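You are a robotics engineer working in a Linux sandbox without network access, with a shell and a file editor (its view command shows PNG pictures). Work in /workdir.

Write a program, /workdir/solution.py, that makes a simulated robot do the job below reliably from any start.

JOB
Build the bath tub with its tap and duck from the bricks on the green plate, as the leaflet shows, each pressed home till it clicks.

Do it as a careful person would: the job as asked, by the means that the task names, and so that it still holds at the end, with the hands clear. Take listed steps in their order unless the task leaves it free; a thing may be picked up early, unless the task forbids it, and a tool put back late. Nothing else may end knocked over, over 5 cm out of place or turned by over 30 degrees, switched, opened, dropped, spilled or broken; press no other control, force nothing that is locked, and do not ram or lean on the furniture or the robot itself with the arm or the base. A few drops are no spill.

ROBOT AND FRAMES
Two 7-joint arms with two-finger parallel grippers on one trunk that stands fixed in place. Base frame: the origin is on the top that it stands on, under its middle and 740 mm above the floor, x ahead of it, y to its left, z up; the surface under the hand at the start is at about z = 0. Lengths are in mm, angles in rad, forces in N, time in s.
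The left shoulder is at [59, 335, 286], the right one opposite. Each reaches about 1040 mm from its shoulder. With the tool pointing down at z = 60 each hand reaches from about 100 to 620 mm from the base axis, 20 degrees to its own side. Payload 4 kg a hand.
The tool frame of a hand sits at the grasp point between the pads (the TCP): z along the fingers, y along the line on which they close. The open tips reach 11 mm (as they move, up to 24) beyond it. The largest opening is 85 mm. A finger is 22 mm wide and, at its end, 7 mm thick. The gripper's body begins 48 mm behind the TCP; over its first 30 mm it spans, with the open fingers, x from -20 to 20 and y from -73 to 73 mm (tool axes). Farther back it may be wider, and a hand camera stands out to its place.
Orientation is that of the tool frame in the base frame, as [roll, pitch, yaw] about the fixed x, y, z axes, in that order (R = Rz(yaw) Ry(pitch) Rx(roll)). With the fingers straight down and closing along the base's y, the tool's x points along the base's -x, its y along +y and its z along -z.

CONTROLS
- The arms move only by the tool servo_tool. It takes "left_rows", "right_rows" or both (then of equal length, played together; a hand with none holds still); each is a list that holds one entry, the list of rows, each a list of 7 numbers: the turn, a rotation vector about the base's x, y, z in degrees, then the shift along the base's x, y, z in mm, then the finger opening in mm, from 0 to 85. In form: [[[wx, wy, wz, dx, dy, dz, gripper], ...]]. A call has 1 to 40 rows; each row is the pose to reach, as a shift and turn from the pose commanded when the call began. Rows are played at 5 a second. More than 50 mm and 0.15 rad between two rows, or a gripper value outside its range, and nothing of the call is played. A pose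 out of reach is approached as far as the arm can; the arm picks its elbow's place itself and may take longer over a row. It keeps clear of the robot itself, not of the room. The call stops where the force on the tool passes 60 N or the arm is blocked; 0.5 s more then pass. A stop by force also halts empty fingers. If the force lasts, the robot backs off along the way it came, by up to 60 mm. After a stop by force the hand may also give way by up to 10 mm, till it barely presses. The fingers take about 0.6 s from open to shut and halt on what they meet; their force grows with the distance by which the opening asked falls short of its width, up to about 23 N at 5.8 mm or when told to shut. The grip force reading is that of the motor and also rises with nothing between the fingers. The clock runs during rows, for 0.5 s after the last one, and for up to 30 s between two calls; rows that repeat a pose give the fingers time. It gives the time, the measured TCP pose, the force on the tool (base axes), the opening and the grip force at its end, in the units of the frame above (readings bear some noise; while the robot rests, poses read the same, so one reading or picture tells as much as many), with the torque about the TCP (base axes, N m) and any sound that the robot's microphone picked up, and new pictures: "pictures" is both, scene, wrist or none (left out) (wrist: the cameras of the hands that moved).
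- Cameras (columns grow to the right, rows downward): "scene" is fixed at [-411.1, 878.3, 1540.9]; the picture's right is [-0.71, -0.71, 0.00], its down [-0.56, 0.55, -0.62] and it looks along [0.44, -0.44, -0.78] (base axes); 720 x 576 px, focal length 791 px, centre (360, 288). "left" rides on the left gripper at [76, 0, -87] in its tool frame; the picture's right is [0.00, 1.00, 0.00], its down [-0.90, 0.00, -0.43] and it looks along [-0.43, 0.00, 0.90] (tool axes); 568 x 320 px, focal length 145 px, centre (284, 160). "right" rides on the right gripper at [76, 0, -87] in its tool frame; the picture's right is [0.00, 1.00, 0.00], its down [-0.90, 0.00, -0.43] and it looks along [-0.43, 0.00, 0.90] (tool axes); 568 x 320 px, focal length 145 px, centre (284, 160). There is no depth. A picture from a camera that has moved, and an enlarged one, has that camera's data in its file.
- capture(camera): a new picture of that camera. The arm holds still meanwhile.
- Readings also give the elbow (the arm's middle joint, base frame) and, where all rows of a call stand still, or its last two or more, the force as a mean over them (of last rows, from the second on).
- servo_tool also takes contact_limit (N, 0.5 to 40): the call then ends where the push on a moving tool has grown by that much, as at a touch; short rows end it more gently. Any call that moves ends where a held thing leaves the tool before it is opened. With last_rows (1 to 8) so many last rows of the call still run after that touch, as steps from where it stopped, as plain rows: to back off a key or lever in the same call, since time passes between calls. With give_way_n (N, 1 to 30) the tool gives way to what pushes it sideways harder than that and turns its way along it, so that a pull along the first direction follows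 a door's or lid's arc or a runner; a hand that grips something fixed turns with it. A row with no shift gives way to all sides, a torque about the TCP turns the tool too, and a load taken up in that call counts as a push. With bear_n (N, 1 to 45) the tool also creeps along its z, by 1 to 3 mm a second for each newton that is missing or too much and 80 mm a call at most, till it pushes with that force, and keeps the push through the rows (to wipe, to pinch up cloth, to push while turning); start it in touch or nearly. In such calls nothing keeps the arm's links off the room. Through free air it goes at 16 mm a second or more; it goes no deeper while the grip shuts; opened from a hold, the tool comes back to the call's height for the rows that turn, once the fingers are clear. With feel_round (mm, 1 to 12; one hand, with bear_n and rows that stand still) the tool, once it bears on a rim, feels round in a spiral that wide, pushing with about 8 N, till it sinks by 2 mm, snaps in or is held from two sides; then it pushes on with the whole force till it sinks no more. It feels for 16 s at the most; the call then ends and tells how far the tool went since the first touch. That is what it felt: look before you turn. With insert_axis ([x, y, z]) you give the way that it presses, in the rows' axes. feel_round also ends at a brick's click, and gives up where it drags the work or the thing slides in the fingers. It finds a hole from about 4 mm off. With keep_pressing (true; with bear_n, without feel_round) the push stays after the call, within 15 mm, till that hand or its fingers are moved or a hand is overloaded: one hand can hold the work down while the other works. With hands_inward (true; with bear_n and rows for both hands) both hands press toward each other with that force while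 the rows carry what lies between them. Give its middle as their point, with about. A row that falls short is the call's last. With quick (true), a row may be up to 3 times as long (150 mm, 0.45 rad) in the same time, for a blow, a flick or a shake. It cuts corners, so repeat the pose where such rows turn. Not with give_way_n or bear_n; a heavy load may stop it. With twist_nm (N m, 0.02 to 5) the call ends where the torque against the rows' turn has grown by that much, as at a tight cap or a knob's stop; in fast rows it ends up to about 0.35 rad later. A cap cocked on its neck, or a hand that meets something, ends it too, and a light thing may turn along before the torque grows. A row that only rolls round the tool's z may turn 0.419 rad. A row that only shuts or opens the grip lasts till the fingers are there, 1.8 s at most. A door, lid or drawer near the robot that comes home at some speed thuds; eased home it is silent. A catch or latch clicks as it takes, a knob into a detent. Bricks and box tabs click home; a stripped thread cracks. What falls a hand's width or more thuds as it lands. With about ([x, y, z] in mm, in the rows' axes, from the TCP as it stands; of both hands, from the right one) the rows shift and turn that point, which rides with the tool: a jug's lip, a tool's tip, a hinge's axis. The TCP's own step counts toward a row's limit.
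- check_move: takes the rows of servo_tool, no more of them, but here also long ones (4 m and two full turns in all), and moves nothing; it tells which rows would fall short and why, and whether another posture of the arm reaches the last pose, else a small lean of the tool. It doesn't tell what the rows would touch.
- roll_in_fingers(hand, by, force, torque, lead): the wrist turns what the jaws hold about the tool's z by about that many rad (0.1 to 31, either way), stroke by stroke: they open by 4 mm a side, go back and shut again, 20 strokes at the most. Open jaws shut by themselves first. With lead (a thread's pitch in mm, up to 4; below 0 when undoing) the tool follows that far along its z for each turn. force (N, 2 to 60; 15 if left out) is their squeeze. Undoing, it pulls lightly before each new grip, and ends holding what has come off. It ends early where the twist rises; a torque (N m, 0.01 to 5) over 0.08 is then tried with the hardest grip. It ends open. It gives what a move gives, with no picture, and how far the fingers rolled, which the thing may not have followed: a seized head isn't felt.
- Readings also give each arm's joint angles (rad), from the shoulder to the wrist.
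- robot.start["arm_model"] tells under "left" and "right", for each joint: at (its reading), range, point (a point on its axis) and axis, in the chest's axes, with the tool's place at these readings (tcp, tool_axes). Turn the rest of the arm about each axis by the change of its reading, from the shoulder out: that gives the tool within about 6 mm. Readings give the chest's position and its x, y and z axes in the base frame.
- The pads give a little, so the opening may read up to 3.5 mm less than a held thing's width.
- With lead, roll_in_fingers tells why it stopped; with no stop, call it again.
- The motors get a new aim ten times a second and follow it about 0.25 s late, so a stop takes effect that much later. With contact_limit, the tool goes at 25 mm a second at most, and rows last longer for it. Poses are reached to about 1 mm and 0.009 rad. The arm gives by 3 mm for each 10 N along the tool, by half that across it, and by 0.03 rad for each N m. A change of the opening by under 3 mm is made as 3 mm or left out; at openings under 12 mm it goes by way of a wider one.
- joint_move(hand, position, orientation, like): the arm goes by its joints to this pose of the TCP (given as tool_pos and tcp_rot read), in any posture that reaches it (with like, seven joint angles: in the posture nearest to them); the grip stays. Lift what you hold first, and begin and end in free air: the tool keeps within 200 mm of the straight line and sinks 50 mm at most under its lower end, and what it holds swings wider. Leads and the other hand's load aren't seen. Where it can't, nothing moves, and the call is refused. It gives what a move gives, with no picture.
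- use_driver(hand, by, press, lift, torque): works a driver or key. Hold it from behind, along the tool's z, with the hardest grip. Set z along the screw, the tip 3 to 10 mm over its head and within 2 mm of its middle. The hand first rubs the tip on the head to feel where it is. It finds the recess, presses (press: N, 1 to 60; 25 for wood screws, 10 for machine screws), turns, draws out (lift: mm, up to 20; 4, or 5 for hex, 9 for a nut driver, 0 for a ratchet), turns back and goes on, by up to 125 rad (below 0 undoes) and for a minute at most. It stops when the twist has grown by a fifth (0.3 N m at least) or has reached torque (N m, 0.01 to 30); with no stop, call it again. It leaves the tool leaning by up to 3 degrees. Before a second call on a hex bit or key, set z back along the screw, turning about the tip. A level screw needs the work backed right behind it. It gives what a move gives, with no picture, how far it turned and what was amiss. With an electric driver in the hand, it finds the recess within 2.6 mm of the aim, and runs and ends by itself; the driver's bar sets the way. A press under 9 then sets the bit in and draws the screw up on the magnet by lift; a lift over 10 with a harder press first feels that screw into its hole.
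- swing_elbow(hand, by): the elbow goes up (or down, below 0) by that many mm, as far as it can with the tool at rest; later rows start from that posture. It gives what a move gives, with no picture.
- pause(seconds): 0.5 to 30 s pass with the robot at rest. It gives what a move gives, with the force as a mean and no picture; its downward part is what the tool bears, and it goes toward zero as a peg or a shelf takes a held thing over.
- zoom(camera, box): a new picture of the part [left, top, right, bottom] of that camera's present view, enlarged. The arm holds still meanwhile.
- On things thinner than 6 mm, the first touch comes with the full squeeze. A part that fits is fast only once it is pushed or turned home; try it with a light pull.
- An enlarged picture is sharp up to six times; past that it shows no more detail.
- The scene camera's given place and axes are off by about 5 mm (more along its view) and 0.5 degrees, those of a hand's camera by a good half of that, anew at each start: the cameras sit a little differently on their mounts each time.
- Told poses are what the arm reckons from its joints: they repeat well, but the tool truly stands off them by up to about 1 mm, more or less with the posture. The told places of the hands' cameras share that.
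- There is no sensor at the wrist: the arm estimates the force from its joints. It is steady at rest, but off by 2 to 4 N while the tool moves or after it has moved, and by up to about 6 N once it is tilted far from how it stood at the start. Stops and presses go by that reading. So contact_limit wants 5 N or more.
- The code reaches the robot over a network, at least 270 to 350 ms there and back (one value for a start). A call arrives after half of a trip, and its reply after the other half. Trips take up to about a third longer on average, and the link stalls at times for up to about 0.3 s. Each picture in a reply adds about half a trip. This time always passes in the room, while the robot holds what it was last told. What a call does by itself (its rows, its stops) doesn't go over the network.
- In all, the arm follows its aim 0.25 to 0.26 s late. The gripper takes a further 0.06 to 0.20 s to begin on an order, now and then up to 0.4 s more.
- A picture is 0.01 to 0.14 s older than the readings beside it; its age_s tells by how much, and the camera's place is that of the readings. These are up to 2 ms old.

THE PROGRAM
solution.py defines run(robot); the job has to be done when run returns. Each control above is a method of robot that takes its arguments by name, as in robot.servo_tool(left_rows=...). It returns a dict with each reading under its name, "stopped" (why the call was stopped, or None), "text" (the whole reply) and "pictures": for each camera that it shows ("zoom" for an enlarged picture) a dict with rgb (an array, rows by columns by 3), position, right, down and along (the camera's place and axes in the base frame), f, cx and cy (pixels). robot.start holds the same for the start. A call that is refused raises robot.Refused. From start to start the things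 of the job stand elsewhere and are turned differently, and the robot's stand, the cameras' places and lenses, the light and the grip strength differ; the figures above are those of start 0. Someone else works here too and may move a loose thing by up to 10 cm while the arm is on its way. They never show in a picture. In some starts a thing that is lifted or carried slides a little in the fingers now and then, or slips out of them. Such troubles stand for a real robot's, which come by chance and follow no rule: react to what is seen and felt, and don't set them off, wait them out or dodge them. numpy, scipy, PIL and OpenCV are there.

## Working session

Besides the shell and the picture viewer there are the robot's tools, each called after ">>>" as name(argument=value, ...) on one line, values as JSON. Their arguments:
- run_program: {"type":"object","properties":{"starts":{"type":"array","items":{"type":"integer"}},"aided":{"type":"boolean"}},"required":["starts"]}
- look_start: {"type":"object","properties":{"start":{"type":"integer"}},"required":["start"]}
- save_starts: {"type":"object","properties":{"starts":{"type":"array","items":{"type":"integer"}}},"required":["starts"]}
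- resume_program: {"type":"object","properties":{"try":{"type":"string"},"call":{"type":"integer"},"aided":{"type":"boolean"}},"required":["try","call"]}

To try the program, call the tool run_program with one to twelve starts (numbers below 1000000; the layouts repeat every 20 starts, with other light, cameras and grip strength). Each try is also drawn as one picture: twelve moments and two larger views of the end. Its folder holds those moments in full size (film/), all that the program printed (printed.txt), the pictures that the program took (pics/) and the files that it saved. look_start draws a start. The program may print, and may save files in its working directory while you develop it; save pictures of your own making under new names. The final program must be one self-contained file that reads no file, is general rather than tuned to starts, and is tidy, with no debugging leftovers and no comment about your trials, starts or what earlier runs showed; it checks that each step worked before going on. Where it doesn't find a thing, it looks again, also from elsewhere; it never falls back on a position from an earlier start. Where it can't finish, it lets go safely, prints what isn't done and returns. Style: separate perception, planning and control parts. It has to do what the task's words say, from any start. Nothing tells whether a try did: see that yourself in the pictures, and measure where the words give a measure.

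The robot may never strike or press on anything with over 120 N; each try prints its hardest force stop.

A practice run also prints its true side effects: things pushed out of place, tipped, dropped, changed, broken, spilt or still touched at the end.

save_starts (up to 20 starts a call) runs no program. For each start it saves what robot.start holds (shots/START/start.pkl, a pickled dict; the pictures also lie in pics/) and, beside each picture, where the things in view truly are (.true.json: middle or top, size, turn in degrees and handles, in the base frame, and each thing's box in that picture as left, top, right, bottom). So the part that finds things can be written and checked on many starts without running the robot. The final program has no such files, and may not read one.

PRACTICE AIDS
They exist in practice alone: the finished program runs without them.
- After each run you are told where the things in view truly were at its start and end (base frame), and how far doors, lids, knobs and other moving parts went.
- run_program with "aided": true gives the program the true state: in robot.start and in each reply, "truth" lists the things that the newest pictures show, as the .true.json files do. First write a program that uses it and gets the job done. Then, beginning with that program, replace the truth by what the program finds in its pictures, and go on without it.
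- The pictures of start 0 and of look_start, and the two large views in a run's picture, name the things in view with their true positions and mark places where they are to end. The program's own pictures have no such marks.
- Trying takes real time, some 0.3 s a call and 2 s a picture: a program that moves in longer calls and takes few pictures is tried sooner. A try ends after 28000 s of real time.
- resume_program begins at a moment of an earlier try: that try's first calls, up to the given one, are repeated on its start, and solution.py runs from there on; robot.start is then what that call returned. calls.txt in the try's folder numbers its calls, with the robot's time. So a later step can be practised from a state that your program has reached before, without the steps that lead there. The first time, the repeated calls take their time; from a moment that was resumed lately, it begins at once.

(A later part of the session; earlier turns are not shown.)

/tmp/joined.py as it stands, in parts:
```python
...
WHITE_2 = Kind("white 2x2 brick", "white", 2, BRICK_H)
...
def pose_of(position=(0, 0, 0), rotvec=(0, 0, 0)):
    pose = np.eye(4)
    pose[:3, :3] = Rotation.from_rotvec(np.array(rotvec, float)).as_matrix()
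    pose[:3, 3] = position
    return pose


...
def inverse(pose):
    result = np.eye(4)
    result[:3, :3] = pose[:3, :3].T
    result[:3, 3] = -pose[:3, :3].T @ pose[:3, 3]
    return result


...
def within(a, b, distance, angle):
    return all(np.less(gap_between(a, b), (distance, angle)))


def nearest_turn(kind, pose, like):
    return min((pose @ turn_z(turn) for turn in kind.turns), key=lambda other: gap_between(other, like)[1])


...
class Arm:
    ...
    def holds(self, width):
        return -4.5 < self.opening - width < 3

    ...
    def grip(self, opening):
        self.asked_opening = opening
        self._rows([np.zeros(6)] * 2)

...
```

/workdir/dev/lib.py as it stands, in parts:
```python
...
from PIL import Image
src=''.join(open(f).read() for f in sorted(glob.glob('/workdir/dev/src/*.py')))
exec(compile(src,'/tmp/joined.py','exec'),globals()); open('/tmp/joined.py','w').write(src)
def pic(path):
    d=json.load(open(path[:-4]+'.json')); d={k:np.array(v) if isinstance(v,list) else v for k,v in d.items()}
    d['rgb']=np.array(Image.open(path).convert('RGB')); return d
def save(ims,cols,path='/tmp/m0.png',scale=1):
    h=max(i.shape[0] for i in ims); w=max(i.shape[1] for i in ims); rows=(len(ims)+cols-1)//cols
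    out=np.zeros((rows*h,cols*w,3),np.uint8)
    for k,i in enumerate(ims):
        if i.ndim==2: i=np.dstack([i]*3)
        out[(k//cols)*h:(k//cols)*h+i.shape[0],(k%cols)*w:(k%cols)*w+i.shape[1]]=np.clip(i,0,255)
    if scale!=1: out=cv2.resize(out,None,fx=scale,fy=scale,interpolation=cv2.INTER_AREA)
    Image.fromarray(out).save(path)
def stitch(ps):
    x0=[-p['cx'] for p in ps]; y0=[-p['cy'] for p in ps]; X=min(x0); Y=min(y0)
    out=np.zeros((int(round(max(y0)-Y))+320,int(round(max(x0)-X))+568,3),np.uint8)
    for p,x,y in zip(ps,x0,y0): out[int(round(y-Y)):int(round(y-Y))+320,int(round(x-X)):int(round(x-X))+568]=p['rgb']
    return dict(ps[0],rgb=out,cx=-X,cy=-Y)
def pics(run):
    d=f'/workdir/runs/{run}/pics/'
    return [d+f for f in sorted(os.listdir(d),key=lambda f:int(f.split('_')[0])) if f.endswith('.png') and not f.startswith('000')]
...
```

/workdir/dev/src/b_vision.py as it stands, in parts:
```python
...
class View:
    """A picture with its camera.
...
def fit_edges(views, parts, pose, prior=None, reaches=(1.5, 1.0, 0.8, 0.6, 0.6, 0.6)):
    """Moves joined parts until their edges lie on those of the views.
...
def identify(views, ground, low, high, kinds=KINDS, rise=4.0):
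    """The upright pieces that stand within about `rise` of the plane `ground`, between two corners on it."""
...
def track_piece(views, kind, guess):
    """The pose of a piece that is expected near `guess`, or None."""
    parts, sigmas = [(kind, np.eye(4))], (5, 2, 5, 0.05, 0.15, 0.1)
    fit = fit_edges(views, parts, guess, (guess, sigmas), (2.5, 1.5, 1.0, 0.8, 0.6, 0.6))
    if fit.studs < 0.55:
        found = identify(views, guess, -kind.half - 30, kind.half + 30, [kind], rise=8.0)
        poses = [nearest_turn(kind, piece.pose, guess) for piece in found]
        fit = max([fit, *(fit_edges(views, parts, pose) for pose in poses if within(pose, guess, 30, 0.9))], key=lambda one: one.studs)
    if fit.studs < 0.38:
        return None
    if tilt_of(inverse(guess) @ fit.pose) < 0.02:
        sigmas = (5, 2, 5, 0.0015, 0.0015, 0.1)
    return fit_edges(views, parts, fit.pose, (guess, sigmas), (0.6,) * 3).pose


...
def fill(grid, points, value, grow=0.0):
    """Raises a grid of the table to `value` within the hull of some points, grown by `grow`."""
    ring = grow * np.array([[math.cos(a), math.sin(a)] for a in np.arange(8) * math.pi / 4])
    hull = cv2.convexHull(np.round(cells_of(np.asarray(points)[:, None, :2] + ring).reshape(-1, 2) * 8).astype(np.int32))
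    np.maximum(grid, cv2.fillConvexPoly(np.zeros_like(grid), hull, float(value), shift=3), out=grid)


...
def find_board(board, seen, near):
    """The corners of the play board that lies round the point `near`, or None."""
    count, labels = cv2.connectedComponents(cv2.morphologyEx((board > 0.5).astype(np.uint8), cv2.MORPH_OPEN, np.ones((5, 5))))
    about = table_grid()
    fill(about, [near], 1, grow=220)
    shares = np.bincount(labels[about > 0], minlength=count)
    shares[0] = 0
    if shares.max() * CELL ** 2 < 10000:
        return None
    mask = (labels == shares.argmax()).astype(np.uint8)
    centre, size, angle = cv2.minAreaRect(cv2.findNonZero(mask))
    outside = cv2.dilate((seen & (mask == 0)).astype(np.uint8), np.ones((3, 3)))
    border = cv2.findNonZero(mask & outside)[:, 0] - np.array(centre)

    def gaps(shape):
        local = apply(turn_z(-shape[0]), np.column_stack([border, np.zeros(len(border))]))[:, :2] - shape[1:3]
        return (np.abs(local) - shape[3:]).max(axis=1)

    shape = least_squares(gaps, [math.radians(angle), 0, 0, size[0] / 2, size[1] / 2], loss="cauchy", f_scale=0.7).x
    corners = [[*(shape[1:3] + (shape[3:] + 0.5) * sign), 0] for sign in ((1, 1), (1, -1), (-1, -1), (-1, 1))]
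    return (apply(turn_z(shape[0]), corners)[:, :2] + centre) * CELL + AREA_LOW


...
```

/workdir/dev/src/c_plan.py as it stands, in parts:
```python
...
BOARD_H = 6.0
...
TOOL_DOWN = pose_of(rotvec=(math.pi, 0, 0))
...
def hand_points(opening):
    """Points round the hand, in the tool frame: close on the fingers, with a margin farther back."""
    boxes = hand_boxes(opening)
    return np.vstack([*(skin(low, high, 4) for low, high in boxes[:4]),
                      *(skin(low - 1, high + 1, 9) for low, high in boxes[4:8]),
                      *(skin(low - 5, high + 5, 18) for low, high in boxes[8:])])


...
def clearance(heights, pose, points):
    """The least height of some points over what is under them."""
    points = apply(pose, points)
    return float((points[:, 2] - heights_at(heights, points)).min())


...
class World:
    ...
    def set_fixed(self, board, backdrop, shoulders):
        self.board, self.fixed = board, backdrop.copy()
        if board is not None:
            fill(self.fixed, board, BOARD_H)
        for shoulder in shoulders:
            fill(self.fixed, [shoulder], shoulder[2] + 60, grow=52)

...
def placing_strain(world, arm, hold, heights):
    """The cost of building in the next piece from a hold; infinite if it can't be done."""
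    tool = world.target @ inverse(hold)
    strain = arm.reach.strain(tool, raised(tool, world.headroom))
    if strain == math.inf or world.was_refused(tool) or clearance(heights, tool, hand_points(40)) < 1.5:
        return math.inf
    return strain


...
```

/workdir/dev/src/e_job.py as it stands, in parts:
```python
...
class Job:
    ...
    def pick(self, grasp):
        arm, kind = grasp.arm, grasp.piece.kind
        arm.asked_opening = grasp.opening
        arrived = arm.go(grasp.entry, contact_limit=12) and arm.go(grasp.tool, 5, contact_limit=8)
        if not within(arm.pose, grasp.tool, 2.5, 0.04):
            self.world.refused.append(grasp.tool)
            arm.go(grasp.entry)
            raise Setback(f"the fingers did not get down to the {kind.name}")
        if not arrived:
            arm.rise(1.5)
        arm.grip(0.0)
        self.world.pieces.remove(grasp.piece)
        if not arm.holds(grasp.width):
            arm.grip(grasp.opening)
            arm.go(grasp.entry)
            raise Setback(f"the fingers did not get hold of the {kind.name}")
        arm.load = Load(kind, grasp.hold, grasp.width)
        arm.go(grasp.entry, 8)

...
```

```bash
cd /workdir && awk -F'[][ ]' '$2>=205 && $2<=240' runs/013_start0/log.txt | cut -c1-200; echo; awk -F'[][ ]' '$2>=563 && $2<=660' runs/013_start0/log.txt | grep -v '     - ' | cut -c1-200
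```

```text
[205 321s p98]   . r 3r [0.8, -1.9, -2.7] -> [342.1, 75.7, 89.4] yaw112.3 t1.1 F[1.1 1.7 1.3] o31.5 g22.6   
[207 321s p100]   piece [-0.29, -0.1, 0.38] r[-0.0, 0.0, 0.05] 0.63/0.54 n149 w[-0.02 -0.02 -0.01]
[207 321s p100]   work [341.3, 76.4, 5.9] yaw111.9 t0.2 moved [-0.1, -0.05, -0.07] r[-0.03, -0.01, 0.04] 0.78/0.79 n886
[207 321s p100]   sight: piece in target [-0.4, 0.1, 6.21] r[0.29, 0.08, 0.09] tips in piece [-0.29 -0.33  9.26]
[208 324s p100]   . r 3r [-0.2, 0.4, -0.4] -> [341.5, 76.6, 89.0] yaw112.3 t1.1 F[0.  3.3 0.1] o31.5 g23.0   
[210 324s p102]   piece [-0.13, 0.02, 0.0] r[-0.0, -0.0, 0.02] 0.62/0.55 n149 w[-0.02 -0.02 -0.01]
[210 324s p102]   work [341.2, 76.3, 5.8] yaw111.8 t0.1 moved [0.03, 0.14, -0.11] r[0.01, -0.01, -0.02] 0.79/0.79 n878
[210 324s p102]   sight: piece in target [0.62, -0.02, 5.92] r[-0.12, -0.09, 0.13] tips in piece [-0.17 -0.35  9.26]
[211 326s p102]   . r 3r [0.2, -0.4, -0.1] -> [341.9, 76.1, 89.3] yaw112.3 t1.1 F[1.1 1.  0.8] o31.5 g23.0   
[213 326s p104]   piece [-0.03, 0.01, -0.15] r[-0.0, -0.0, 0.05] 0.63/0.56 n149 w[-0.02 -0.03 -0.01]
[213 326s p104]   work [341.2, 76.4, 5.8] yaw111.8 t0.1 moved [0.01, -0.05, 0.06] r[0.0, 0.0, -0.02] 0.80/0.78 n879
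[213 326s p104]   sight: piece in target [-0.04, -0.2, 6.01] r[-0.24, -0.09, 0.2] tips in piece [-0.14 -0.36  9.41]
[213 326s p104] press 24.0
[214 330s p104]   . r 6r [0.0, 0.0, -6.0] -> [342.1, 76.2, 87.1] yaw112.2 t1.1 F[-1.7  1.7  6.7] o31.5 g23.0   
[215 331s p104]   . r 5r [0.0, 0.0, -4.5] -> [342.1, 76.6, 86.6] yaw112.1 t1.1 F[-2.1 -0.5 15.5] o31.5 g22.3   
[216 333s p104]   . r 3r [0.0, 0.0, -2.3] -> [342.0, 76.7, 86.3] yaw112.1 t1.2 F[-3.1 -1.7 19.4] o31.5 g22.7   
[217 334s p104]   . r 3r [0.0, 0.0, -2.0] -> [342.2, 76.8, 85.5] yaw112.2 t1.3 F[-3.7 -2.1 21.7] o31.5 g22.2   
[218 336s p104]   . r 3r [0.0, 0.0, -2.0] -> [342.4, 77.1, 83.6] yaw112.3 t1.4 F[-4.9 -1.8 21.8] o31.5 g22.5   
[219 337s p104]   . r 3r [0.0, 0.0, -2.0] -> [342.3, 77.3, 82.2] yaw112.3 t1.4 F[-5.  -1.5 22.5] o31.5 g22.7   
[220 338s p104]   . r 3r [0.0, 0.0, -2.0] -> [342.4, 77.4, 81.8] yaw112.3 t1.4 F[-5.4 -2.  24.2] o31.5 g22.8   
[221 340s p104]   . r 4r [0.0, 0.0, 13.4] -> [341.9, 75.9, 81.1] yaw112.2 t1.1 F[ 0.6  1.8 -1.5] o31.5 g22.5   
[223 340s p106]   piece None 0.48/0.07 n141 w[-0.01  0.    0.  ]
[223 340s p106] SETBACK in sight : the white 2x2 brick is not to be seen in the hand
[223 340s p106] take_stock
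[223 340s p106] set_down
[223 340s p106] set down at [430.0, 100.0, 6.0] yaw111.9 t0.0
[224 345s p106]   . r 12r [88.8, 23.7, 7.5] -> [431.1, 99.6, 89.5] yaw112.2 t1.1 F[ 1.   2.  -0.3] o31.5 g22.6   
[226 345s p108]   piece [-0.57, 0.12, 5.31] r[0.54, 1.62, -0.04] 0.66/0.67 n146 w[-0.02 -0.01 -0.01]
[227 349s p108]   . r 5r [-0.4, -0.2, -48.2] -> [430.3, 99.0, 40.9] yaw112.2 t2.8 F[-1.5  0.6  0.3] o31.5 g22.3   
[228 351s p108]   . r 9r [0.4, 0.4, -15.6] -> [430.6, 99.9, 32.9] yaw112.2 t2.8 F[-0.9  1.3  0.7] o31.5 g22.5 stopped in row 7 (right hand): the force on the tool changed by as much as was asked; the 
[229 353s p108]   . r 2r [0.0, 0.0, 0.0] -> [430.6, 99.9, 32.8] yaw112.2 t2.8 F[-0.8  1.4 -0.1] o41.6 g0.0   
[230 354s p108]   . r 5r [0.0, 0.0, 50.0] -> [430.8, 99.5, 83.1] yaw112.2 t2.8 F[-0.6  0.9 -0.7] o41.6 g0.2   
[231 360s p108]   . r 22r [-141.8, -369.5, 260.9] -> [288.5, -270.0, 343.4] yaw-0.0 t0.1 F[ 1.1  1.5 -0.6] o85.0 g0.1   [-1.3, -0.5, -0.9, 1.9, -0.4, 1.6, 0.4]
[232 364s p108]   . l 14r [38.5, -289.4, 14.0] -> [288.4, 270.5, 344.1] yaw0.1 t0.1 F[0.1 1.4 1.9] o85.0 g0.1   [0.3, -0.2, 0.0, 1.9, 0.0, 1.4, -0.3]

[563 881s p238]   . l 5r [0.0, 0.0, 50.0] -> [326.6, 113.3, 157.3] yaw-66.6 t0.4 F[ 0.3 -0.7  0.7] o45.5 g0.1   
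[563 881s p238] secure; clicks 1
[565 881s p240]   work [342.8, 76.9, 5.5] yaw112.6 t0.3 moved [-0.68, 0.12, -0.26] r[0.03, 0.01, 0.06] 0.79/0.74 n799
[565 881s p240]   piece [0.04, 0.15, -0.01] r[-0.01, -0.01, 0.19] 0.77/0.74 n260 w[-0.01 -0.04 -0.01]
[565 881s p240] built 12
[565 881s p240] ===== 12 orange 2x3 plate
[565 881s p240] approach
[565 881s p240] plan left orange 2x3 plate at [201.2, -199.5, 2.5] yaw111.8 t7.0 s0.70 direct=True open46 tool [196.9, -189.3, 27.5] yaw-68.2 t7.0
[566 886s p240]   . l 16r [-130.9, -299.9, -80.0] -> [195.3, -186.4, 77.0] yaw-68.3 t7.0 F[ 0.5 -2.4  3.2] o45.5 g0.1   [1.2, 0.7, -0.2, 1.6, 0.3, 0.7, -0.4]
[568 886s p242] plan left orange 2x3 plate at [202.6, -196.9, -1.1] yaw111.0 t0.0 s0.85 direct=True open37 tool [198.3, -185.7, 24.2] yaw-69.0 t0.0
[568 886s p242] pick
[569 890s p242]   . l 3r [3.0, 0.7, -28.8] -> [198.0, -185.5, 48.5] yaw-68.9 t0.1 F[ 0.4 -1.9  1.5] o36.8 g0.1   
[570 892s p242]   . l 6r [0.3, -0.2, -24.3] -> [198.1, -186.5, 26.8] yaw-68.9 t0.1 F[ 0.  -1.6  3.2] o36.3 g0.1 stopped in row 6 (left hand): the force on the tool changed by as much as was asked; the
[571 893s p242]   . l 3r [0.2, 0.8, 21.4] -> [198.9, -185.7, 49.0] yaw-68.9 t0.1 F[-0.3 -2.2  0.8] o36.8 g0.1   
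[571 893s p242] SETBACK in pick : the fingers did not get down to the orange 2x3 plate
[571 893s p242] take_stock
[572 899s p242]   . l 25r [90.1, 455.7, 295.0] -> [288.5, 269.7, 344.2] yaw-0.0 t0.2 F[-0.2 -1.8  0.8] o84.9 g0.1   [0.3, -0.2, 0.1, 1.9, 0.0, 1.4, -0.3]
[573 903s p242]   . r 14r [38.6, 290.6, 13.9] -> [288.9, -269.6, 343.9] yaw0.0 t0.1 F[ 0.5  0.3 -0.8] o84.9 g0.1   [-1.9, 0.2, -2.3, 1.9, 0.2, 1.4, -0.5]
[587 903s p256] SURVEY work [341.6, 76.5, 5.6] yaw112.6 t0.2 board [[228.0, 359.0], [493.0, 359.0], [493.0, -357.0], [229.0, -357.0]] missing []
[587 903s p256] ===== 12 orange 2x3 plate
[587 903s p256] approach
[587 903s p256] plan left orange 2x3 plate at [201.4, -198.5, 0.0] yaw111.2 t0.0 s0.76 direct=False open62 tool [201.4, -198.5, 22.6] yaw21.2 t0.0
[588 921s p256]   . r 14r [-38.9, -290.4, -13.9] -> [249.9, -560.6, 330.0] yaw-48.7 t0.1 F[-0.5  2.4 -0.3] o84.9 g0.2   [-2.2, 0.3, -1.7, 1.8, 0.3, 1.4, -0.4]
[589 927s p256]   . l 25r [-87.1, -468.2, -271.6] -> [202.0, -197.7, 72.6] yaw20.9 t0.3 F[-0.7 -1.5  2.9] o62.1 g0.0   [1.3, 0.8, -0.1, 1.4, 0.1, 0.9, -1.7]
[591 927s p258] plan left orange 2x3 plate at [202.7, -196.6, -0.3] yaw110.8 t0.0 s0.67 direct=False open62 tool [202.7, -196.6, 22.3] yaw20.8 t0.0
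[591 927s p258] pick
[592 930s p258]   . l 3r [0.7, 1.1, -26.3] -> [202.2, -196.6, 45.5] yaw20.9 t0.2 F[-0.3 -1.   3.6] o62.1 g0.0   
[593 932s p258]   . l 6r [0.5, -0.0, -23.2] -> [203.2, -197.6, 23.8] yaw21.0 t0.2 F[-0.7 -0.1  4.3] o62.1 g0.3   
[594 934s p258]   . l 2r [0.0, 0.0, 0.0] -> [203.3, -199.7, 28.1] yaw20.9 t0.1 F[-0.2 -1.9  9.4] o41.2 g22.5   
[595 936s p258]   . l 2r [0.0, 0.0, 0.0] -> [203.2, -199.6, 28.0] yaw20.9 t0.0 F[-1.4 -1.5 -0.1] o62.1 g0.0   
[596 937s p258]   . l 3r [-0.5, 3.0, 18.3] -> [202.8, -193.5, 41.0] yaw20.9 t0.0 F[-0.1 -1.7  0. ] o61.6 g0.1   
[596 937s p258] SETBACK in pick : the fingers did not get hold of the orange 2x3 plate
[596 937s p258] take_stock
[597 943s p258]   . l 26r [86.2, 463.5, 303.0] -> [288.3, 269.6, 344.0] yaw-0.3 t0.2 F[ 0.2 -2.3  2.7] o85.0 g0.0   [0.3, -0.2, 0.0, 1.9, 0.0, 1.4, -0.3]
[598 947s p258]   . r 14r [39.1, 290.6, 14.0] -> [289.1, -269.5, 344.0] yaw-0.0 t0.5 F[ 0.6 -0.2 -1.7] o84.9 g0.0   [-1.9, 0.2, -2.3, 1.9, 0.2, 1.4, -0.5]
[612 947s p272] SURVEY work [341.5, 76.3, 5.6] yaw112.6 t0.2 board [[228.0, 359.0], [493.0, 359.0], [493.0, -357.0], [228.0, -357.0]] missing []
[612 947s p272] ===== 12 orange 2x3 plate
[612 947s p272] approach
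[612 947s p272] plan left orange 2x3 plate at [200.9, -201.1, 0.0] yaw110.7 t0.0 s0.76 direct=True open37 tool [198.1, -193.6, 25.3] yaw-69.3 t0.0
[613 964s p272]   . r 14r [-39.1, -290.5, -14.0] -> [250.4, -560.1, 330.6] yaw-48.7 t0.4 F[ 0.5  0.6 -0.3] o84.9 g0.0   [-2.3, 0.3, -1.7, 1.8, 0.3, 1.4, -0.4]
[614 970s p272]   . l 24r [-90.2, -463.2, -268.7] -> [199.1, -193.4, 75.5] yaw-68.9 t0.3 F[-1.3 -1.7  2.9] o46.5 g0.1   [1.1, 0.8, -0.3, 1.5, 0.3, 0.9, -0.3]
[616 970s p274] plan left orange 2x3 plate at [202.0, -199.2, -1.1] yaw110.5 t0.0 s0.83 direct=False open62 tool [202.0, -199.2, 21.5] yaw-159.5 t0.0
[617 976s p274]   . l 17r [2.9, -5.8, -4.0] -> [201.3, -199.9, 71.0] yaw-159.8 t0.1 F[-1.3 -1.2  3.1] o62.3 g0.1   [0.9, 0.9, -0.7, 1.4, 0.6, 1.0, 1.0]
[619 976s p276] plan left orange 2x3 plate at [202.2, -199.8, -1.1] yaw110.2 t0.0 s0.82 direct=False open62 tool [202.2, -199.8, 21.5] yaw-159.8 t0.0
[619 976s p276] pick
[620 979s p276]   . l 3r [0.9, 0.1, -25.5] -> [202.2, -198.7, 46.0] yaw-159.7 t0.1 F[-1.  -2.4  2.7] o62.3 g0.1   
[621 982s p276]   . l 6r [0.0, -1.1, -24.5] -> [202.8, -201.2, 23.3] yaw-159.6 t0.4 F[0.4 1.3 6.4] o62.8 g0.4   
[622 983s p276]   . l 2r [0.0, 0.0, 0.0] -> [202.7, -201.7, 24.8] yaw-159.9 t0.7 F[1.  0.2 5.7] o47.6 g22.3   
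[623 985s p276]   . l 4r [-0.5, 1.9, 20.7] -> [202.1, -198.3, 42.3] yaw-159.4 t0.4 F[ 1.5 -2.2  0.3] o47.6 g22.9   
[623 985s p276] set_down
[623 985s p276] set down at [270.0, -120.0, 6.0] yaw110.6 t0.0
[624 987s p276]   . l 9r [67.9, 78.3, 36.3] -> [269.5, -120.2, 78.1] yaw-159.6 t0.5 F[-1.2 -2.   2.1] o47.6 g22.9   
[626 987s p278]   piece [-0.01, 0.1, -2.67] r[0.0, -0.04, -1.06] 0.76/0.67 n226 w[-0.04 -0.   -0.03]
[627 991s p278]   . l 4r [0.6, 0.3, -38.9] -> [270.7, -119.7, 39.2] yaw-158.5 t0.2 F[-0.2 -0.4  3.9] o47.6 g22.9   
[628 993s p278]   . l 9r [-0.6, -0.2, -16.0] -> [270.1, -120.6, 30.9] yaw-158.5 t0.2 F[1.  0.  4.2] o47.6 g22.5 stopped in row 7 (left hand): the force on the tool changed by as much as was asked; the
[629 995s p278]   . l 2r [0.0, 0.0, 0.0] -> [270.1, -120.6, 30.9] yaw-158.5 t0.2 F[ 1.1 -0.4  3.2] o57.5 g0.0   
[630 997s p278]   . l 5r [0.0, 0.0, 50.0] -> [270.0, -120.1, 81.0] yaw-158.5 t0.3 F[-0.4 -1.9  1.7] o57.5 g0.2   
[630 997s p278] ===== 12 orange 2x3 plate
[630 997s p278] approach
[630 997s p278] plan left orange 2x3 plate at [270.1, -120.7, 5.7] yaw110.5 t0.0 s1.00 direct=True open46 tool [267.3, -113.2, 30.2] yaw-69.5 t0.0
[631 1001s p278]   . l 17r [-2.7, 6.9, -0.8] -> [267.4, -113.8, 79.8] yaw-69.4 t0.3 F[-0.1 -1.2  1.8] o45.5 g0.0   [0.9, 0.7, -0.3, 1.7, 0.3, 0.8, -0.1]
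[633 1001s p280] plan left orange 2x3 plate at [268.8, -116.6, 5.2] yaw111.3 t0.0 s0.88 direct=True open46 tool [265.9, -109.1, 29.7] yaw-68.7 t0.0
[633 1001s p280] pick
[634 1004s p280]   . l 3r [-1.5, 4.7, -26.1] -> [265.7, -108.2, 53.8] yaw-68.9 t0.2 F[-0.2 -1.8  3.6] o45.5 g0.0   
[635 1006s p280]   . l 6r [0.2, -0.9, -24.1] -> [266.1, -109.1, 29.8] yaw-68.6 t0.0 F[ 0.  -1.5  3.4] o45.5 g0.1   
[636 1008s p280]   . l 2r [0.0, 0.0, 0.0] -> [266.3, -109.5, 30.1] yaw-68.6 t0.1 F[-0.6 -0.7  6. ] o31.5 g23.1   
[637 1010s p280]   . l 4r [-0.4, 0.4, 23.6] -> [265.6, -109.2, 53.5] yaw-68.6 t0.1 F[-0.3 -2.3 -0.6] o31.5 g23.2   
[637 1010s p280] place
[638 1014s p280]   . l 14r [63.9, 215.0, 109.8] -> [329.1, 106.1, 163.2] yaw-67.4 t0.4 F[-0.2 -2.5  2.4] o31.5 g23.2   [0.4, 0.3, -0.3, 2.0, 0.2, 0.8, 0.3]
[640 1014s p282]   piece [-0.34, -1.07, -0.0] r[0.01, -0.05, -0.14] 0.70/0.89 n221 w[-0.02 -0.04 -0.05]
[640 1014s p282]   work [342.8, 77.1, 5.5] yaw112.6 t0.3 moved [0.15, -1.54, -0.07] r[-0.02, -0.12, -0.03] 0.78/0.76 n820
[640 1014s p282]   sight: piece in target [0.47, 0.69, 43.37] r[-0.2, -0.21, -0.17] tips in piece [8.34 1.09 1.3 ]
[641 1018s p282]   . l 9r [0.7, 0.1, -34.6] -> [330.1, 106.1, 128.6] yaw-67.4 t0.4 F[ 0.2 -1.5  4.1] o31.5 g22.3   
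[642 1019s p282]   . l 3r [-0.3, 0.1, -3.0] -> [329.9, 105.7, 125.5] yaw-67.4 t0.4 F[ 0.6 -1.5  3.8] o31.5 g23.1   
[644 1019s p284]   piece [-0.08, -0.35, 0.04] r[0.0, -0.05, 0.01] 0.74/0.80 n219 w[-0.02 -0.03 -0.06]
[644 1019s p284]   work [343.2, 76.7, 5.6] yaw112.6 t0.2 moved [-0.45, -0.17, 0.06] r[0.01, 0.02, -0.02] 0.77/0.80 n707
[644 1019s p284]   sight: piece in target [-0.04, -0.14, 5.67] r[-0.2, -0.28, -0.08] tips in piece [8.43 1.44 1.25]
[645 1022s p284]   . l 4r [0.0, 0.0, 43.6] -> [329.6, 106.2, 169.3] yaw-67.4 t0.4 F[-0.5 -0.6  1.1] o31.5 g23.0   
[645 1022s p284] set_down
[645 1022s p284] set down at [430.0, 140.0, 6.0] yaw-157.5 t0.0
[646 1027s p284]   . l 19r [93.1, 29.2, -88.8] -> [422.6, 135.2, 80.1] yaw22.7 t0.2 F[-0.8 -2.2  2.2] o31.5 g22.5   [0.5, 0.6, 0.1, 1.9, -0.1, 0.6, -0.8]
[648 1027s p286]   piece [-0.45, 1.24, -0.93] r[0.04, -1.24, 0.01] 0.73/0.88 n224 w[-0.04  0.01 -0.04]
[649 1031s p286]   . l 4r [-1.3, 1.0, -40.9] -> [421.4, 136.3, 39.2] yaw22.7 t1.2 F[-1.3 -0.5  2.6] o31.5 g22.6   
[650 1033s p286]   . l 9r [-0.1, -0.1, -16.0] -> [421.5, 136.1, 30.7] yaw22.7 t1.6 F[-0.8 -1.5  2.6] o31.5 g22.3 stopped in row 6 (left hand): the force on the tool changed by as much as was asked; th
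[651 1034s p286]   . l 2r [0.0, 0.0, 0.0] -> [421.4, 136.1, 30.6] yaw22.7 t1.6 F[-0.8 -1.5  2. ] o42.1 g0.1   
[652 1036s p286]   . l 5r [0.0, 0.0, 50.0] -> [421.4, 136.3, 80.7] yaw22.7 t1.7 F[-0.3 -1.7  0.8] o42.1 g0.1   
[652 1036s p286] ===== 12 orange 2x3 plate
[652 1036s p286] approach
[652 1036s p286] plan left orange 2x3 plate at [430.2, 140.1, 5.5] yaw-157.4 t0.0 s1.00 direct=True open46 tool [422.8, 137.0, 30.1] yaw22.6 t0.0
[653 1038s p286]   . l 4r [1.4, 0.7, -0.6] -> [422.9, 136.9, 79.7] yaw22.6 t0.1 F[-0.9 -1.3  1.1] o46.0 g0.0   
[655 1038s p288] plan left orange 2x3 plate at [430.0, 140.0, 5.0] yaw22.7 t0.0 s0.87 direct=True open46 tool [422.6, 136.9, 29.6] yaw22.7 t0.0
[655 1038s p288] pick
[656 1041s p288]   . l 3r [-0.3, 0.0, -26.1] -> [422.6, 136.4, 54.0] yaw22.6 t0.1 F[-0.6 -2.2  1.3] o46.0 g0.0   
[657 1043s p288]   . l 6r [0.0, 0.5, -24.4] -> [422.3, 137.5, 29.8] yaw22.6 t0.1 F[-1.2 -0.9  2.9] o46.0 g0.0   
[658 1045s p288]   . l 2r [0.0, 0.0, 0.0] -> [422.4, 137.4, 30.0] yaw22.6 t0.0 F[-1.4 -1.   2.7] o31.5 g22.5   
[659 1047s p288]   . l 4r [0.2, -0.5, 23.6] -> [423.3, 136.4, 53.6] yaw22.6 t0.0 F[-1.5 -1.3  0.5] o31.5 g22.6   
[659 1047s p288] place
[660 1052s p288]   . l 21r [-92.0, -30.4, 109.8] -> [330.9, 106.8, 163.0] yaw-67.3 t0.5 F[ 0.8 -1.4  1.7] o31.5 g22.6   [0.4, 0.3, -0.3, 2.0, 0.1, 0.8, 0.3]
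```

```bash
cd /workdir && awk -F'[][ ]' '$2>=235 && $2<=285' runs/013_start1/log.txt | grep -v '     - [^w]' | cut -c1-200; echo; awk -F'[][ ]' '$2>=134 && $2<=170' runs/013_start18/log.txt | grep -v '     - [^w]' | cut -c1-200; grep -h SURVEY runs/013_*/log.txt | cut -c1-200; awk '/===== 12 /{f=1} /===== 13 /{f=0} f' runs/013_start18/log.txt | tail -18 | cut -c1-200
```

```text
[235 368s p120]   work [410.1, 98.5, 6.3] yaw-10.3 t0.3 moved [0.43, 0.81, 0.07] r[-0.08, -0.03, 0.01] 0.83/0.85 n1242
[235 368s p120]   piece [-0.18, -0.13, -0.42] r[0.01, 0.01, 0.07] 0.86/0.81 n174 w[-0.01 -0.02 -0.02]
[235 368s p120] built 5
[235 368s p120] ===== 5 white 2x4 brick
[235 368s p120] approach
[235 368s p120] plan right white 2x4 brick at [327.5, -271.3, 3.9] yaw148.7 t8.0 s0.90 direct=True open46 tool [320.8, -271.5, 35.5] yaw-31.3 t8.0
[236 374s p120]   . r 17r [-89.3, -371.7, -46.5] -> [321.2, -274.5, 85.3] yaw-31.3 t7.8 F[-0.4 -0.4  0.7] o45.6 g0.0   [-0.2, 0.4, -0.4, 2.4, -0.0, 0.4, -0.6]
[238 374s p122] plan right white 2x4 brick at [328.5, -272.1, 4.3] yaw148.7 t8.4 s0.93 direct=True open46 tool [321.9, -272.6, 35.9] yaw-31.3 t8.4
[238 374s p122] pick
[239 377s p122]   . r 3r [0.8, -1.5, -25.7] -> [321.9, -276.3, 59.9] yaw-31.2 t8.1 F[-1.   0.1  1.9] o45.6 g0.1   
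[240 379s p122]   . r 6r [-0.0, 3.7, -24.0] -> [321.8, -272.8, 35.4] yaw-31.2 t8.5 F[0.1 0.5 2.2] o45.6 g0.1   
[241 381s p122]   . r 2r [0.0, 0.0, 0.0] -> [322.1, -272.8, 35.5] yaw-31.2 t8.4 F[0.1 0.4 2.2] o0.0 g17.7   
[242 382s p122]   . r 2r [0.0, 0.0, 0.0] -> [322.0, -272.8, 35.5] yaw-31.2 t8.4 F[0.1 0.5 2.2] o45.6 g0.0   
[243 384s p122]   . r 3r [-0.0, -3.2, 24.1] -> [322.0, -275.7, 59.4] yaw-31.7 t8.5 F[-0.3 -0.7  0.4] o45.6 g0.0   
[243 384s p122] SETBACK in pick : the fingers did not get hold of the white 2x4 brick
[243 384s p122] take_stock
[244 388s p122]   . r 14r [-33.0, 5.7, 284.6] -> [288.6, -269.7, 344.5] yaw-0.1 t0.3 F[ 0.8  0.4 -1. ] o85.0 g0.0   [-0.3, -0.2, -0.5, 1.9, -0.1, 1.4, -0.1]
[245 392s p122]   . l 14r [39.5, -289.8, 14.7] -> [288.9, 270.6, 344.3] yaw0.3 t0.1 F[ 0.6  2.9 -0.3] o85.0 g0.0   [-0.0, -0.2, -0.2, 1.9, -0.0, 1.4, -0.2]
[259 392s p136] SURVEY work [411.4, 98.4, 6.4] yaw-10.1 t0.3 board [[495.0, 459.0], [495.0, -257.0], [227.0, -257.0], [227.0, 459.0]] missing ['grey 2x3 plate']
[259 392s p136]      - white 2x4 brick [396.6, -320.3, 0.0] yaw151.5 t0.0 0.85
[260 407s p136]   . l 9r [-88.9, -70.6, -54.3] -> [200.2, 199.3, 289.3] yaw-0.1 t0.3 F[0.6 1.2 0.2] o85.0 g0.1   
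[261 410s p136]   . r 9r [-88.6, 69.7, -54.5] -> [200.6, -199.9, 290.6] yaw0.3 t0.3 F[ 0.4 -0.4  1. ] o85.0 g0.0   
[275 410s p150] SURVEY work [411.4, 98.4, 6.4] yaw-10.1 t0.3 board [[495.0, 459.0], [495.0, -257.0], [227.0, -257.0], [227.0, 459.0]] missing []
[275 410s p150]      - white 2x4 brick [396.6, -320.3, 0.0] yaw151.5 t0.0 0.85
[275 410s p150] ===== 5 white 2x4 brick
[275 410s p150] approach
[275 410s p150] plan right white 2x4 brick at [396.6, -320.3, 0.0] yaw151.5 t0.0 s0.85 direct=True open46 tool [389.6, -316.5, 31.2] yaw-28.5 t0.0
[276 430s p150]   . l 18r [49.7, 360.8, 40.7] -> [249.8, 560.7, 330.7] yaw48.8 t0.4 F[ 1.  -0.2 -0.3] o85.0 g0.1   [-0.5, -0.0, 0.4, 1.8, 0.0, 1.4, 0.0]
[277 435s p150]   . r 15r [189.0, -116.6, -209.4] -> [389.2, -316.5, 80.4] yaw-28.4 t0.0 F[-1.2  0.2  1.7] o46.4 g0.0   [-0.3, 0.5, -0.5, 2.2, 0.4, 0.5, -1.0]
[279 435s p152] plan right white 2x4 brick at [397.3, -321.8, -0.0] yaw151.6 t0.0 s0.92 direct=True open46 tool [390.3, -318.0, 31.2] yaw-28.4 t0.0
[279 435s p152] pick
[280 438s p152]   . r 3r [1.1, -1.5, -25.2] -> [390.1, -318.2, 55.1] yaw-28.4 t0.1 F[ 0.5 -0.1  1.9] o46.4 g0.1   
[281 440s p152]   . r 6r [0.2, 0.2, -23.9] -> [391.0, -318.0, 31.3] yaw-28.4 t0.0 F[-0.2 -0.5  1.5] o46.4 g0.0   
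[282 442s p152]   . r 2r [0.0, 0.0, 0.0] -> [391.0, -318.0, 31.4] yaw-28.4 t0.1 F[-0.1 -0.6  1.7] o31.6 g21.8   
[283 444s p152]   . r 4r [-0.7, -0.0, 23.8] -> [390.0, -318.1, 54.9] yaw-28.4 t0.1 F[ 0.3  0.  -0.3] o31.6 g21.9   
[283 444s p152] place
[284 449s p152]   . r 21r [60.9, 409.1, 71.0] -> [450.5, 91.0, 126.4] yaw-10.4 t0.1 F[ 0.6 -0.5  2. ] o31.6 g21.9   [0.6, 0.8, -0.5, 1.3, 0.4, 1.1, -1.3]

[134 221s p64]   work [273.0, 70.0, 6.2] yaw172.8 t0.2 moved [-0.16, -0.32, 0.11] r[-0.01, -0.05, 0.03] 0.79/0.79 n643
[134 221s p64]   piece [0.05, -0.01, -0.04] r[-0.02, -0.05, 0.01] 0.82/0.91 n632 w[-0.01 -0.03  0.02]
[134 221s p64] built 3
[134 221s p64] ===== 3 white 2x4 brick
[134 221s p64] approach
[134 221s p64] plan right white 2x4 brick at [319.8, 244.5, 6.0] yaw-87.6 t0.0 s0.84 direct=True open46 tool [320.1, 236.5, 37.2] yaw92.4 t0.0
[135 227s p64]   . r 18r [47.7, 166.7, -26.1] -> [319.7, 236.4, 86.4] yaw92.5 t0.3 F[-1.5 -0.4  0.8] o45.6 g0.1   [0.8, 1.1, -0.9, 1.1, 0.8, 1.3, 0.0]
[137 227s p66] plan right white 2x4 brick at [318.7, 246.1, 5.7] yaw92.8 t0.0 s0.90 direct=True open46 tool [319.1, 238.1, 36.9] yaw92.8 t0.0
[137 227s p66] pick
[138 230s p66]   . r 3r [-0.6, 1.7, -25.5] -> [319.4, 237.4, 60.9] yaw92.5 t0.3 F[ 0.4 -0.6  1.1] o45.6 g0.0   
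[139 232s p66]   . r 6r [-0.3, 0.7, -24.0] -> [319.1, 238.7, 37.5] yaw93.0 t0.4 F[ 0.2 -1.   1.7] o45.6 g0.1   
[140 234s p66]   . r 2r [0.0, 0.0, 0.0] -> [319.1, 238.7, 37.6] yaw93.0 t0.5 F[ 0.2 -0.9  1.7] o0.0 g20.1   
[141 235s p66]   . r 2r [0.0, 0.0, 0.0] -> [319.1, 238.7, 37.6] yaw93.0 t0.4 F[-0.1 -1.   1.7] o46.8 g0.0   
[142 237s p66]   . r 3r [-0.0, -0.6, 23.3] -> [319.1, 238.7, 61.2] yaw93.0 t0.2 F[ 0.5 -1.4 -0.1] o46.8 g0.1   
[142 237s p66] SETBACK in pick : the fingers did not get hold of the white 2x4 brick
[142 237s p66] take_stock
[143 243s p66]   . r 25r [-30.1, -508.7, 282.8] -> [288.9, -270.2, 343.3] yaw-0.0 t0.4 F[0.2 0.5 1.6] o85.0 g0.1   [-0.8, -0.2, -0.7, 1.9, -0.2, 1.4, 0.1]
[144 247s p66]   . l 14r [39.1, -290.5, 14.4] -> [288.9, 269.4, 344.4] yaw-0.1 t0.3 F[ 1.4 -0.3  0.9] o85.0 g0.0   [0.2, -0.2, -0.1, 1.9, -0.0, 1.4, -0.2]
[158 247s p80] SURVEY work [273.4, 67.7, 5.6] yaw172.4 t0.1 board [[227.0, 357.0], [493.0, 357.0], [495.0, -357.0], [229.0, -358.0]] missing []
[158 247s p80]      - white 2x4 brick [277.1, -404.8, 0.0] yaw129.2 t0.0 0.77
[158 247s p80]      - white 2x4 brick [381.2, 293.8, 6.0] yaw-90.3 t0.0 0.84
[158 247s p80]      - white 2x2 brick [435.4, 212.9, 6.0] yaw-146.7 t0.0 0.87
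[158 247s p80] ===== 3 white 2x4 brick
[158 247s p80] approach
[158 247s p80] plan left white 2x4 brick at [381.2, 293.8, 6.0] yaw-90.3 t0.0 s0.84 direct=True open46 tool [381.3, 301.8, 37.2] yaw-90.3 t0.0
[159 262s p80]   . r 14r [-39.0, -289.9, -13.3] -> [250.5, -560.9, 330.3] yaw-48.9 t0.2 F[ 0.6 -0.8  0.8] o85.0 g0.1   [-1.1, -0.0, -0.2, 1.8, 0.0, 1.4, 0.0]
[160 266s p80]   . l 17r [92.4, 32.4, -257.2] -> [381.2, 302.4, 86.9] yaw-90.3 t0.5 F[ 1.6 -1.4  1.4] o46.3 g0.0   [0.1, 0.4, -0.0, 2.2, 0.0, 0.5, 1.5]
[162 266s p82] plan left white 2x4 brick at [381.0, 294.9, 6.0] yaw-90.2 t0.0 s0.89 direct=True open46 tool [381.0, 302.9, 37.2] yaw-90.2 t0.0
[162 266s p82] pick
[163 269s p82]   . l 3r [-0.2, 0.5, -25.7] -> [380.8, 303.0, 61.5] yaw-90.3 t0.3 F[ 1.1 -1.8  1.7] o46.3 g0.0   
[164 271s p82]   . l 6r [0.2, -0.1, -24.3] -> [381.0, 302.8, 37.1] yaw-90.3 t0.3 F[ 1.4 -1.1  1.2] o46.3 g0.1   
[165 273s p82]   . l 2r [0.0, 0.0, 0.0] -> [381.2, 302.7, 37.4] yaw-90.3 t0.3 F[ 1.5 -1.   1. ] o31.9 g24.8   
[166 274s p82]   . l 4r [-0.2, 0.2, 23.8] -> [381.0, 302.4, 60.9] yaw-89.8 t0.4 F[ 0.4 -0.5  0.2] o31.7 g24.6   
[166 274s p82] place
[167 279s p82]   . l 17r [-68.0, -239.8, 45.1] -> [313.1, 62.8, 105.5] yaw-8.1 t0.2 F[ 0.3 -0.4  0.7] o31.7 g24.5   [1.1, 0.5, 0.4, 2.1, -0.3, 0.7, -0.4]
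[169 279s p84]   piece [-1.49, 0.3, 0.21] r[-0.0, -0.03, -0.77] 0.68/0.66 n301 w[-0.03 -0.02 -0.02]
[169 279s p84]   work [274.0, 68.4, 6.1] yaw172.4 t0.1 moved [-0.47, -0.76, 0.54] r[-0.07, -0.07, -0.04] 0.82/0.85 n447
[169 279s p84]   sight: piece in target [-0.86, 0.71, 23.55] r[-0.14, -0.17, -1.23] tips in piece [ 9.5  -0.17  7.78]
[170 282s p84]   . l 5r [-0.9, 0.7, -14.7] -> [312.5, 63.8, 91.4] yaw-6.6 t0.3 F[ 0.1 -1.4  0.8] o31.7 g24.8   
[55 94s p32] SURVEY work [341.7, 77.6, 5.2] yaw111.2 t0.2 board [[227.0, 359.0], [493.0, 359.0], [493.0, -358.0], [227.0, -358.0]] missing []
[246 364s p122] SURVEY work [339.8, 76.7, 5.6] yaw111.9 t0.2 board [[227.0, 359.0], [493.0, 359.0], [493.0, -357.0], [227.0, -357.0]] missing []
[587 903s p256] SURVEY work [341.6, 76.5, 5.6] yaw112.6 t0.2 board [[228.0, 359.0], [493.0, 359.0], [493.0, -357.0], [229.0, -357.0]] missing []
[612 947s p272] SURVEY work [341.5, 76.3, 5.6] yaw112.6 t0.2 board [[228.0, 359.0], [493.0, 359.0], [493.0, -357.0], [228.0, -357.0]] missing []
[55 96s p32] SURVEY work [410.1, 98.6, 5.9] yaw-10.4 t0.2 board [[227.0, 459.0], [495.0, 459.0], [495.0, -257.0], [228.0, -257.0]] missing ['grey 2x3 plate']
[71 113s p46] SURVEY work [410.1, 98.6, 5.9] yaw-10.4 t0.2 board [[495.0, 459.0], [495.0, -257.0], [227.0, -257.0], [227.0, 459.0]] missing []
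[259 392s p136] SURVEY work [411.4, 98.4, 6.4] yaw-10.1 t0.3 board [[495.0, 459.0], [495.0, -257.0], [227.0, -257.0], [227.0, 459.0]] missing ['grey 2x3 plate']
[275 410s p150] SURVEY work [411.4, 98.4, 6.4] yaw-10.1 t0.3 board [[495.0, 459.0], [495.0, -257.0], [227.0, -257.0], [227.0, 459.0]] missing []
[55 91s p32] SURVEY work [272.7, 69.0, 6.0] yaw-7.6 t0.1 board [[227.0, 357.0], [493.0, 357.0], [495.0, -357.0], [230.0, -358.0]] missing []
[158 247s p80] SURVEY work [273.4, 67.7, 5.6] yaw172.4 t0.1 board [[227.0, 357.0], [493.0, 357.0], [495.0, -357.0], [229.0, -358.0]] missing []
[55 96s p32] SURVEY work [395.9, 74.5, 6.0] yaw59.6 t0.0 board [[227.0, 359.0], [493.0, 359.0], [493.0, -357.0], [227.0, -357.0]] missing []
[465 721s p204]   work [282.3, 66.0, 6.4] yaw171.7 t0.1 moved [0.04, 0.13, 0.25] r[-0.02, 0.04, 0.02] 0.79/0.78 n679
[465 721s p204]   sight: piece in target [-0.3, 0.33, 6.45] r[-0.15, -0.06, -0.14] tips in piece [ 9.85 -0.36  1.3 ]
[466 724s p204]   . l 3r [-0.3, 0.4, -0.6] -> [248.7, 71.5, 126.9] yaw-8.8 t0.4 F[ 0.2 -0.8  0.5] o31.7 g24.6   
[468 724s p206]   piece [-0.2, -0.35, -0.54] r[0.01, -0.04, -0.1] 0.70/0.85 n232 w[-0.04 -0.03 -0.05]
[468 724s p206]   work [282.4, 66.3, 6.1] yaw171.7 t0.1 moved [-0.06, -0.33, -0.25] r[0.02, -0.02, -0.0] 0.79/0.78 n685
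[468 724s p206]   sight: piece in target [-0.01, -0.01, 6.12] r[0.03, 0.33, -0.18] tips in piece [10.06  0.    1.83]
[468 724s p206] press 24.0
[469 727s p206]   . l 6r [0.0, 0.0, -6.0] -> [248.3, 70.4, 124.2] yaw-8.8 t0.3 F[ 0.9  0.  11. ] o31.7 g24.7   
[470 729s p206]   . l 4r [0.0, 0.0, -3.4] -> [248.3, 70.3, 123.8] yaw-8.9 t0.6 F[-1.1 -1.  18.6] o31.7 g24.2   
[471 730s p206]   . l 3r [0.0, 0.0, -2.0] -> [248.7, 70.5, 123.0] yaw-8.9 t0.6 F[-1.  -0.1 22.8] o31.7 g25.0   
[472 732s p206]   . l 3r [0.0, 0.0, -2.0] -> [248.7, 70.3, 122.0] yaw-8.8 t0.6 F[-1.1  0.5 25.8] o31.7 g24.4   
[473 733s p206]   . l 4r [0.0, 0.0, 8.5] -> [247.9, 71.6, 120.9] yaw-8.8 t0.4 F[ 1.1  0.  -1.5] o31.7 g24.2  click 
[474 735s p206]   . l 2r [0.0, 0.0, 0.0] -> [247.9, 71.6, 120.9] yaw-8.8 t0.4 F[ 1.1 -0.4  0.4] o46.1 g0.1   
[475 736s p206]   . l 5r [0.0, 0.0, 50.0] -> [248.1, 71.5, 171.3] yaw-8.8 t0.5 F[ 1.1 -1.5  0.6] o46.1 g0.0   
[475 736s p206] secure; clicks 1
[477 736s p208]   work [281.0, 66.4, 6.2] yaw171.6 t0.1 moved [1.47, 0.14, 0.1] r[-0.08, -0.0, -0.08] 0.78/0.68 n847
[477 736s p208]   piece [0.02, 0.17, -0.09] r[-0.01, -0.0, -0.31] 0.82/0.89 n268 w[-0.06 -0.01  0.  ]
[477 736s p208] built 13
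```

```bash
cd /workdir && python - <<'E'
import re
def sub(f,a,b):
    p='dev/src/'+f; s=open(p).read(); assert s.count(a)==1,(f,a,s.count(a)); open(p,'w').write(s.replace(a,b))
sub('c_plan.py','clearance(heights, tool, hand_points(40)) < 1.5','clearance(heights, tool, hand_points(46)) < 1.5')
sub('c_plan.py','fill(self.fixed, board, BOARD_H)','fill(self.fixed, board, BOARD_H, grow=1.0)')
sub('b_vision.py','(shape[3:] + 0.5) * sign','(shape[3:] + 1.4) * sign')
sub('b_vision.py','''    fit = fit_edges(views, parts, guess, (guess, sigmas), (2.5, 1.5, 1.0, 0.8, 0.6, 0.6))
    if fit.studs < 0.55:
        found = identify(views, guess, -kind.half - 30, kind.half + 30, [kind], rise=8.0)
        poses = [nearest_turn(kind, piece.pose, guess) for piece in found]
        fit = max([fit, *(fit_edges(views, parts, pose) for pose in poses if within(pose, guess, 30, 0.9))], key=lambda one: one.studs)
''','''    reaches = 2.5, 1.5, 1.0, 0.8, 0.6, 0.6
    fit = fit_edges(views, parts, guess, (guess, sigmas), reaches)
    if fit.studs < 0.55 or fit.outline < 0.3:
        found = identify(views, guess, -kind.half - 30, kind.half + 30, [kind], rise=8.0)
        poses = [pose for piece in found if within(pose := nearest_turn(kind, piece.pose, guess), guess, 30, 0.9)]
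        poses += [guess @ pose_of((x, 0, z)) for x in (0, -4, 4) for z in (4, 8, -4, -8)]
        fit = max([fit, *(fit_edges(views, parts, pose, None, reaches) for pose in poses)], key=lambda one: one.studs + one.score)
''')
sub('e_job.py','''        if not arm.holds(grasp.width):
            arm.grip(grasp.opening)
''','''        if not arm.holds(grasp.width):
            self.world.refused.append(grasp.tool)
            arm.grip(grasp.opening)
''')
E
cat > /tmp/t1.py <<'E'
exec(open('/workdir/dev/lib.py').read())
P=pics('013_start0')
ps=[pic(P[i]) for i in (104,105)]
vs=[View(p) for p in ps]
print(P[104],vs[0].told[:3,3])
save([stitch(ps)['rgb']],1)
tool=pose_of([341.9,75.9,81.1],(0,0,math.radians(112.2)))@TOOL_DOWN
guess=pose_of([341.9,75.9,81.1-23.2-9.4],(0,0,math.radians(112.2)))
import time;t=time.time()
r=track_piece(vs,WHITE_2,guess); print(time.time()-t, None if r is None else (inverse(guess)@r).round(2))
E
python /tmp/t1.py
```

```text
/workdir/runs/013_start0/pics/257_zoom.png [313.8 144.8 169.4]
0.18244481086730957 [[ 9.900e-01  1.000e-02 -1.300e-01 -1.264e+01]
 [-1.000e-02  1.000e+00 -1.000e-02  3.500e+00]
 [ 1.300e-01  1.000e-02  9.900e-01  3.400e+00]
 [ 0.000e+00  0.000e+00  0.000e+00  1.000e+00]]
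```

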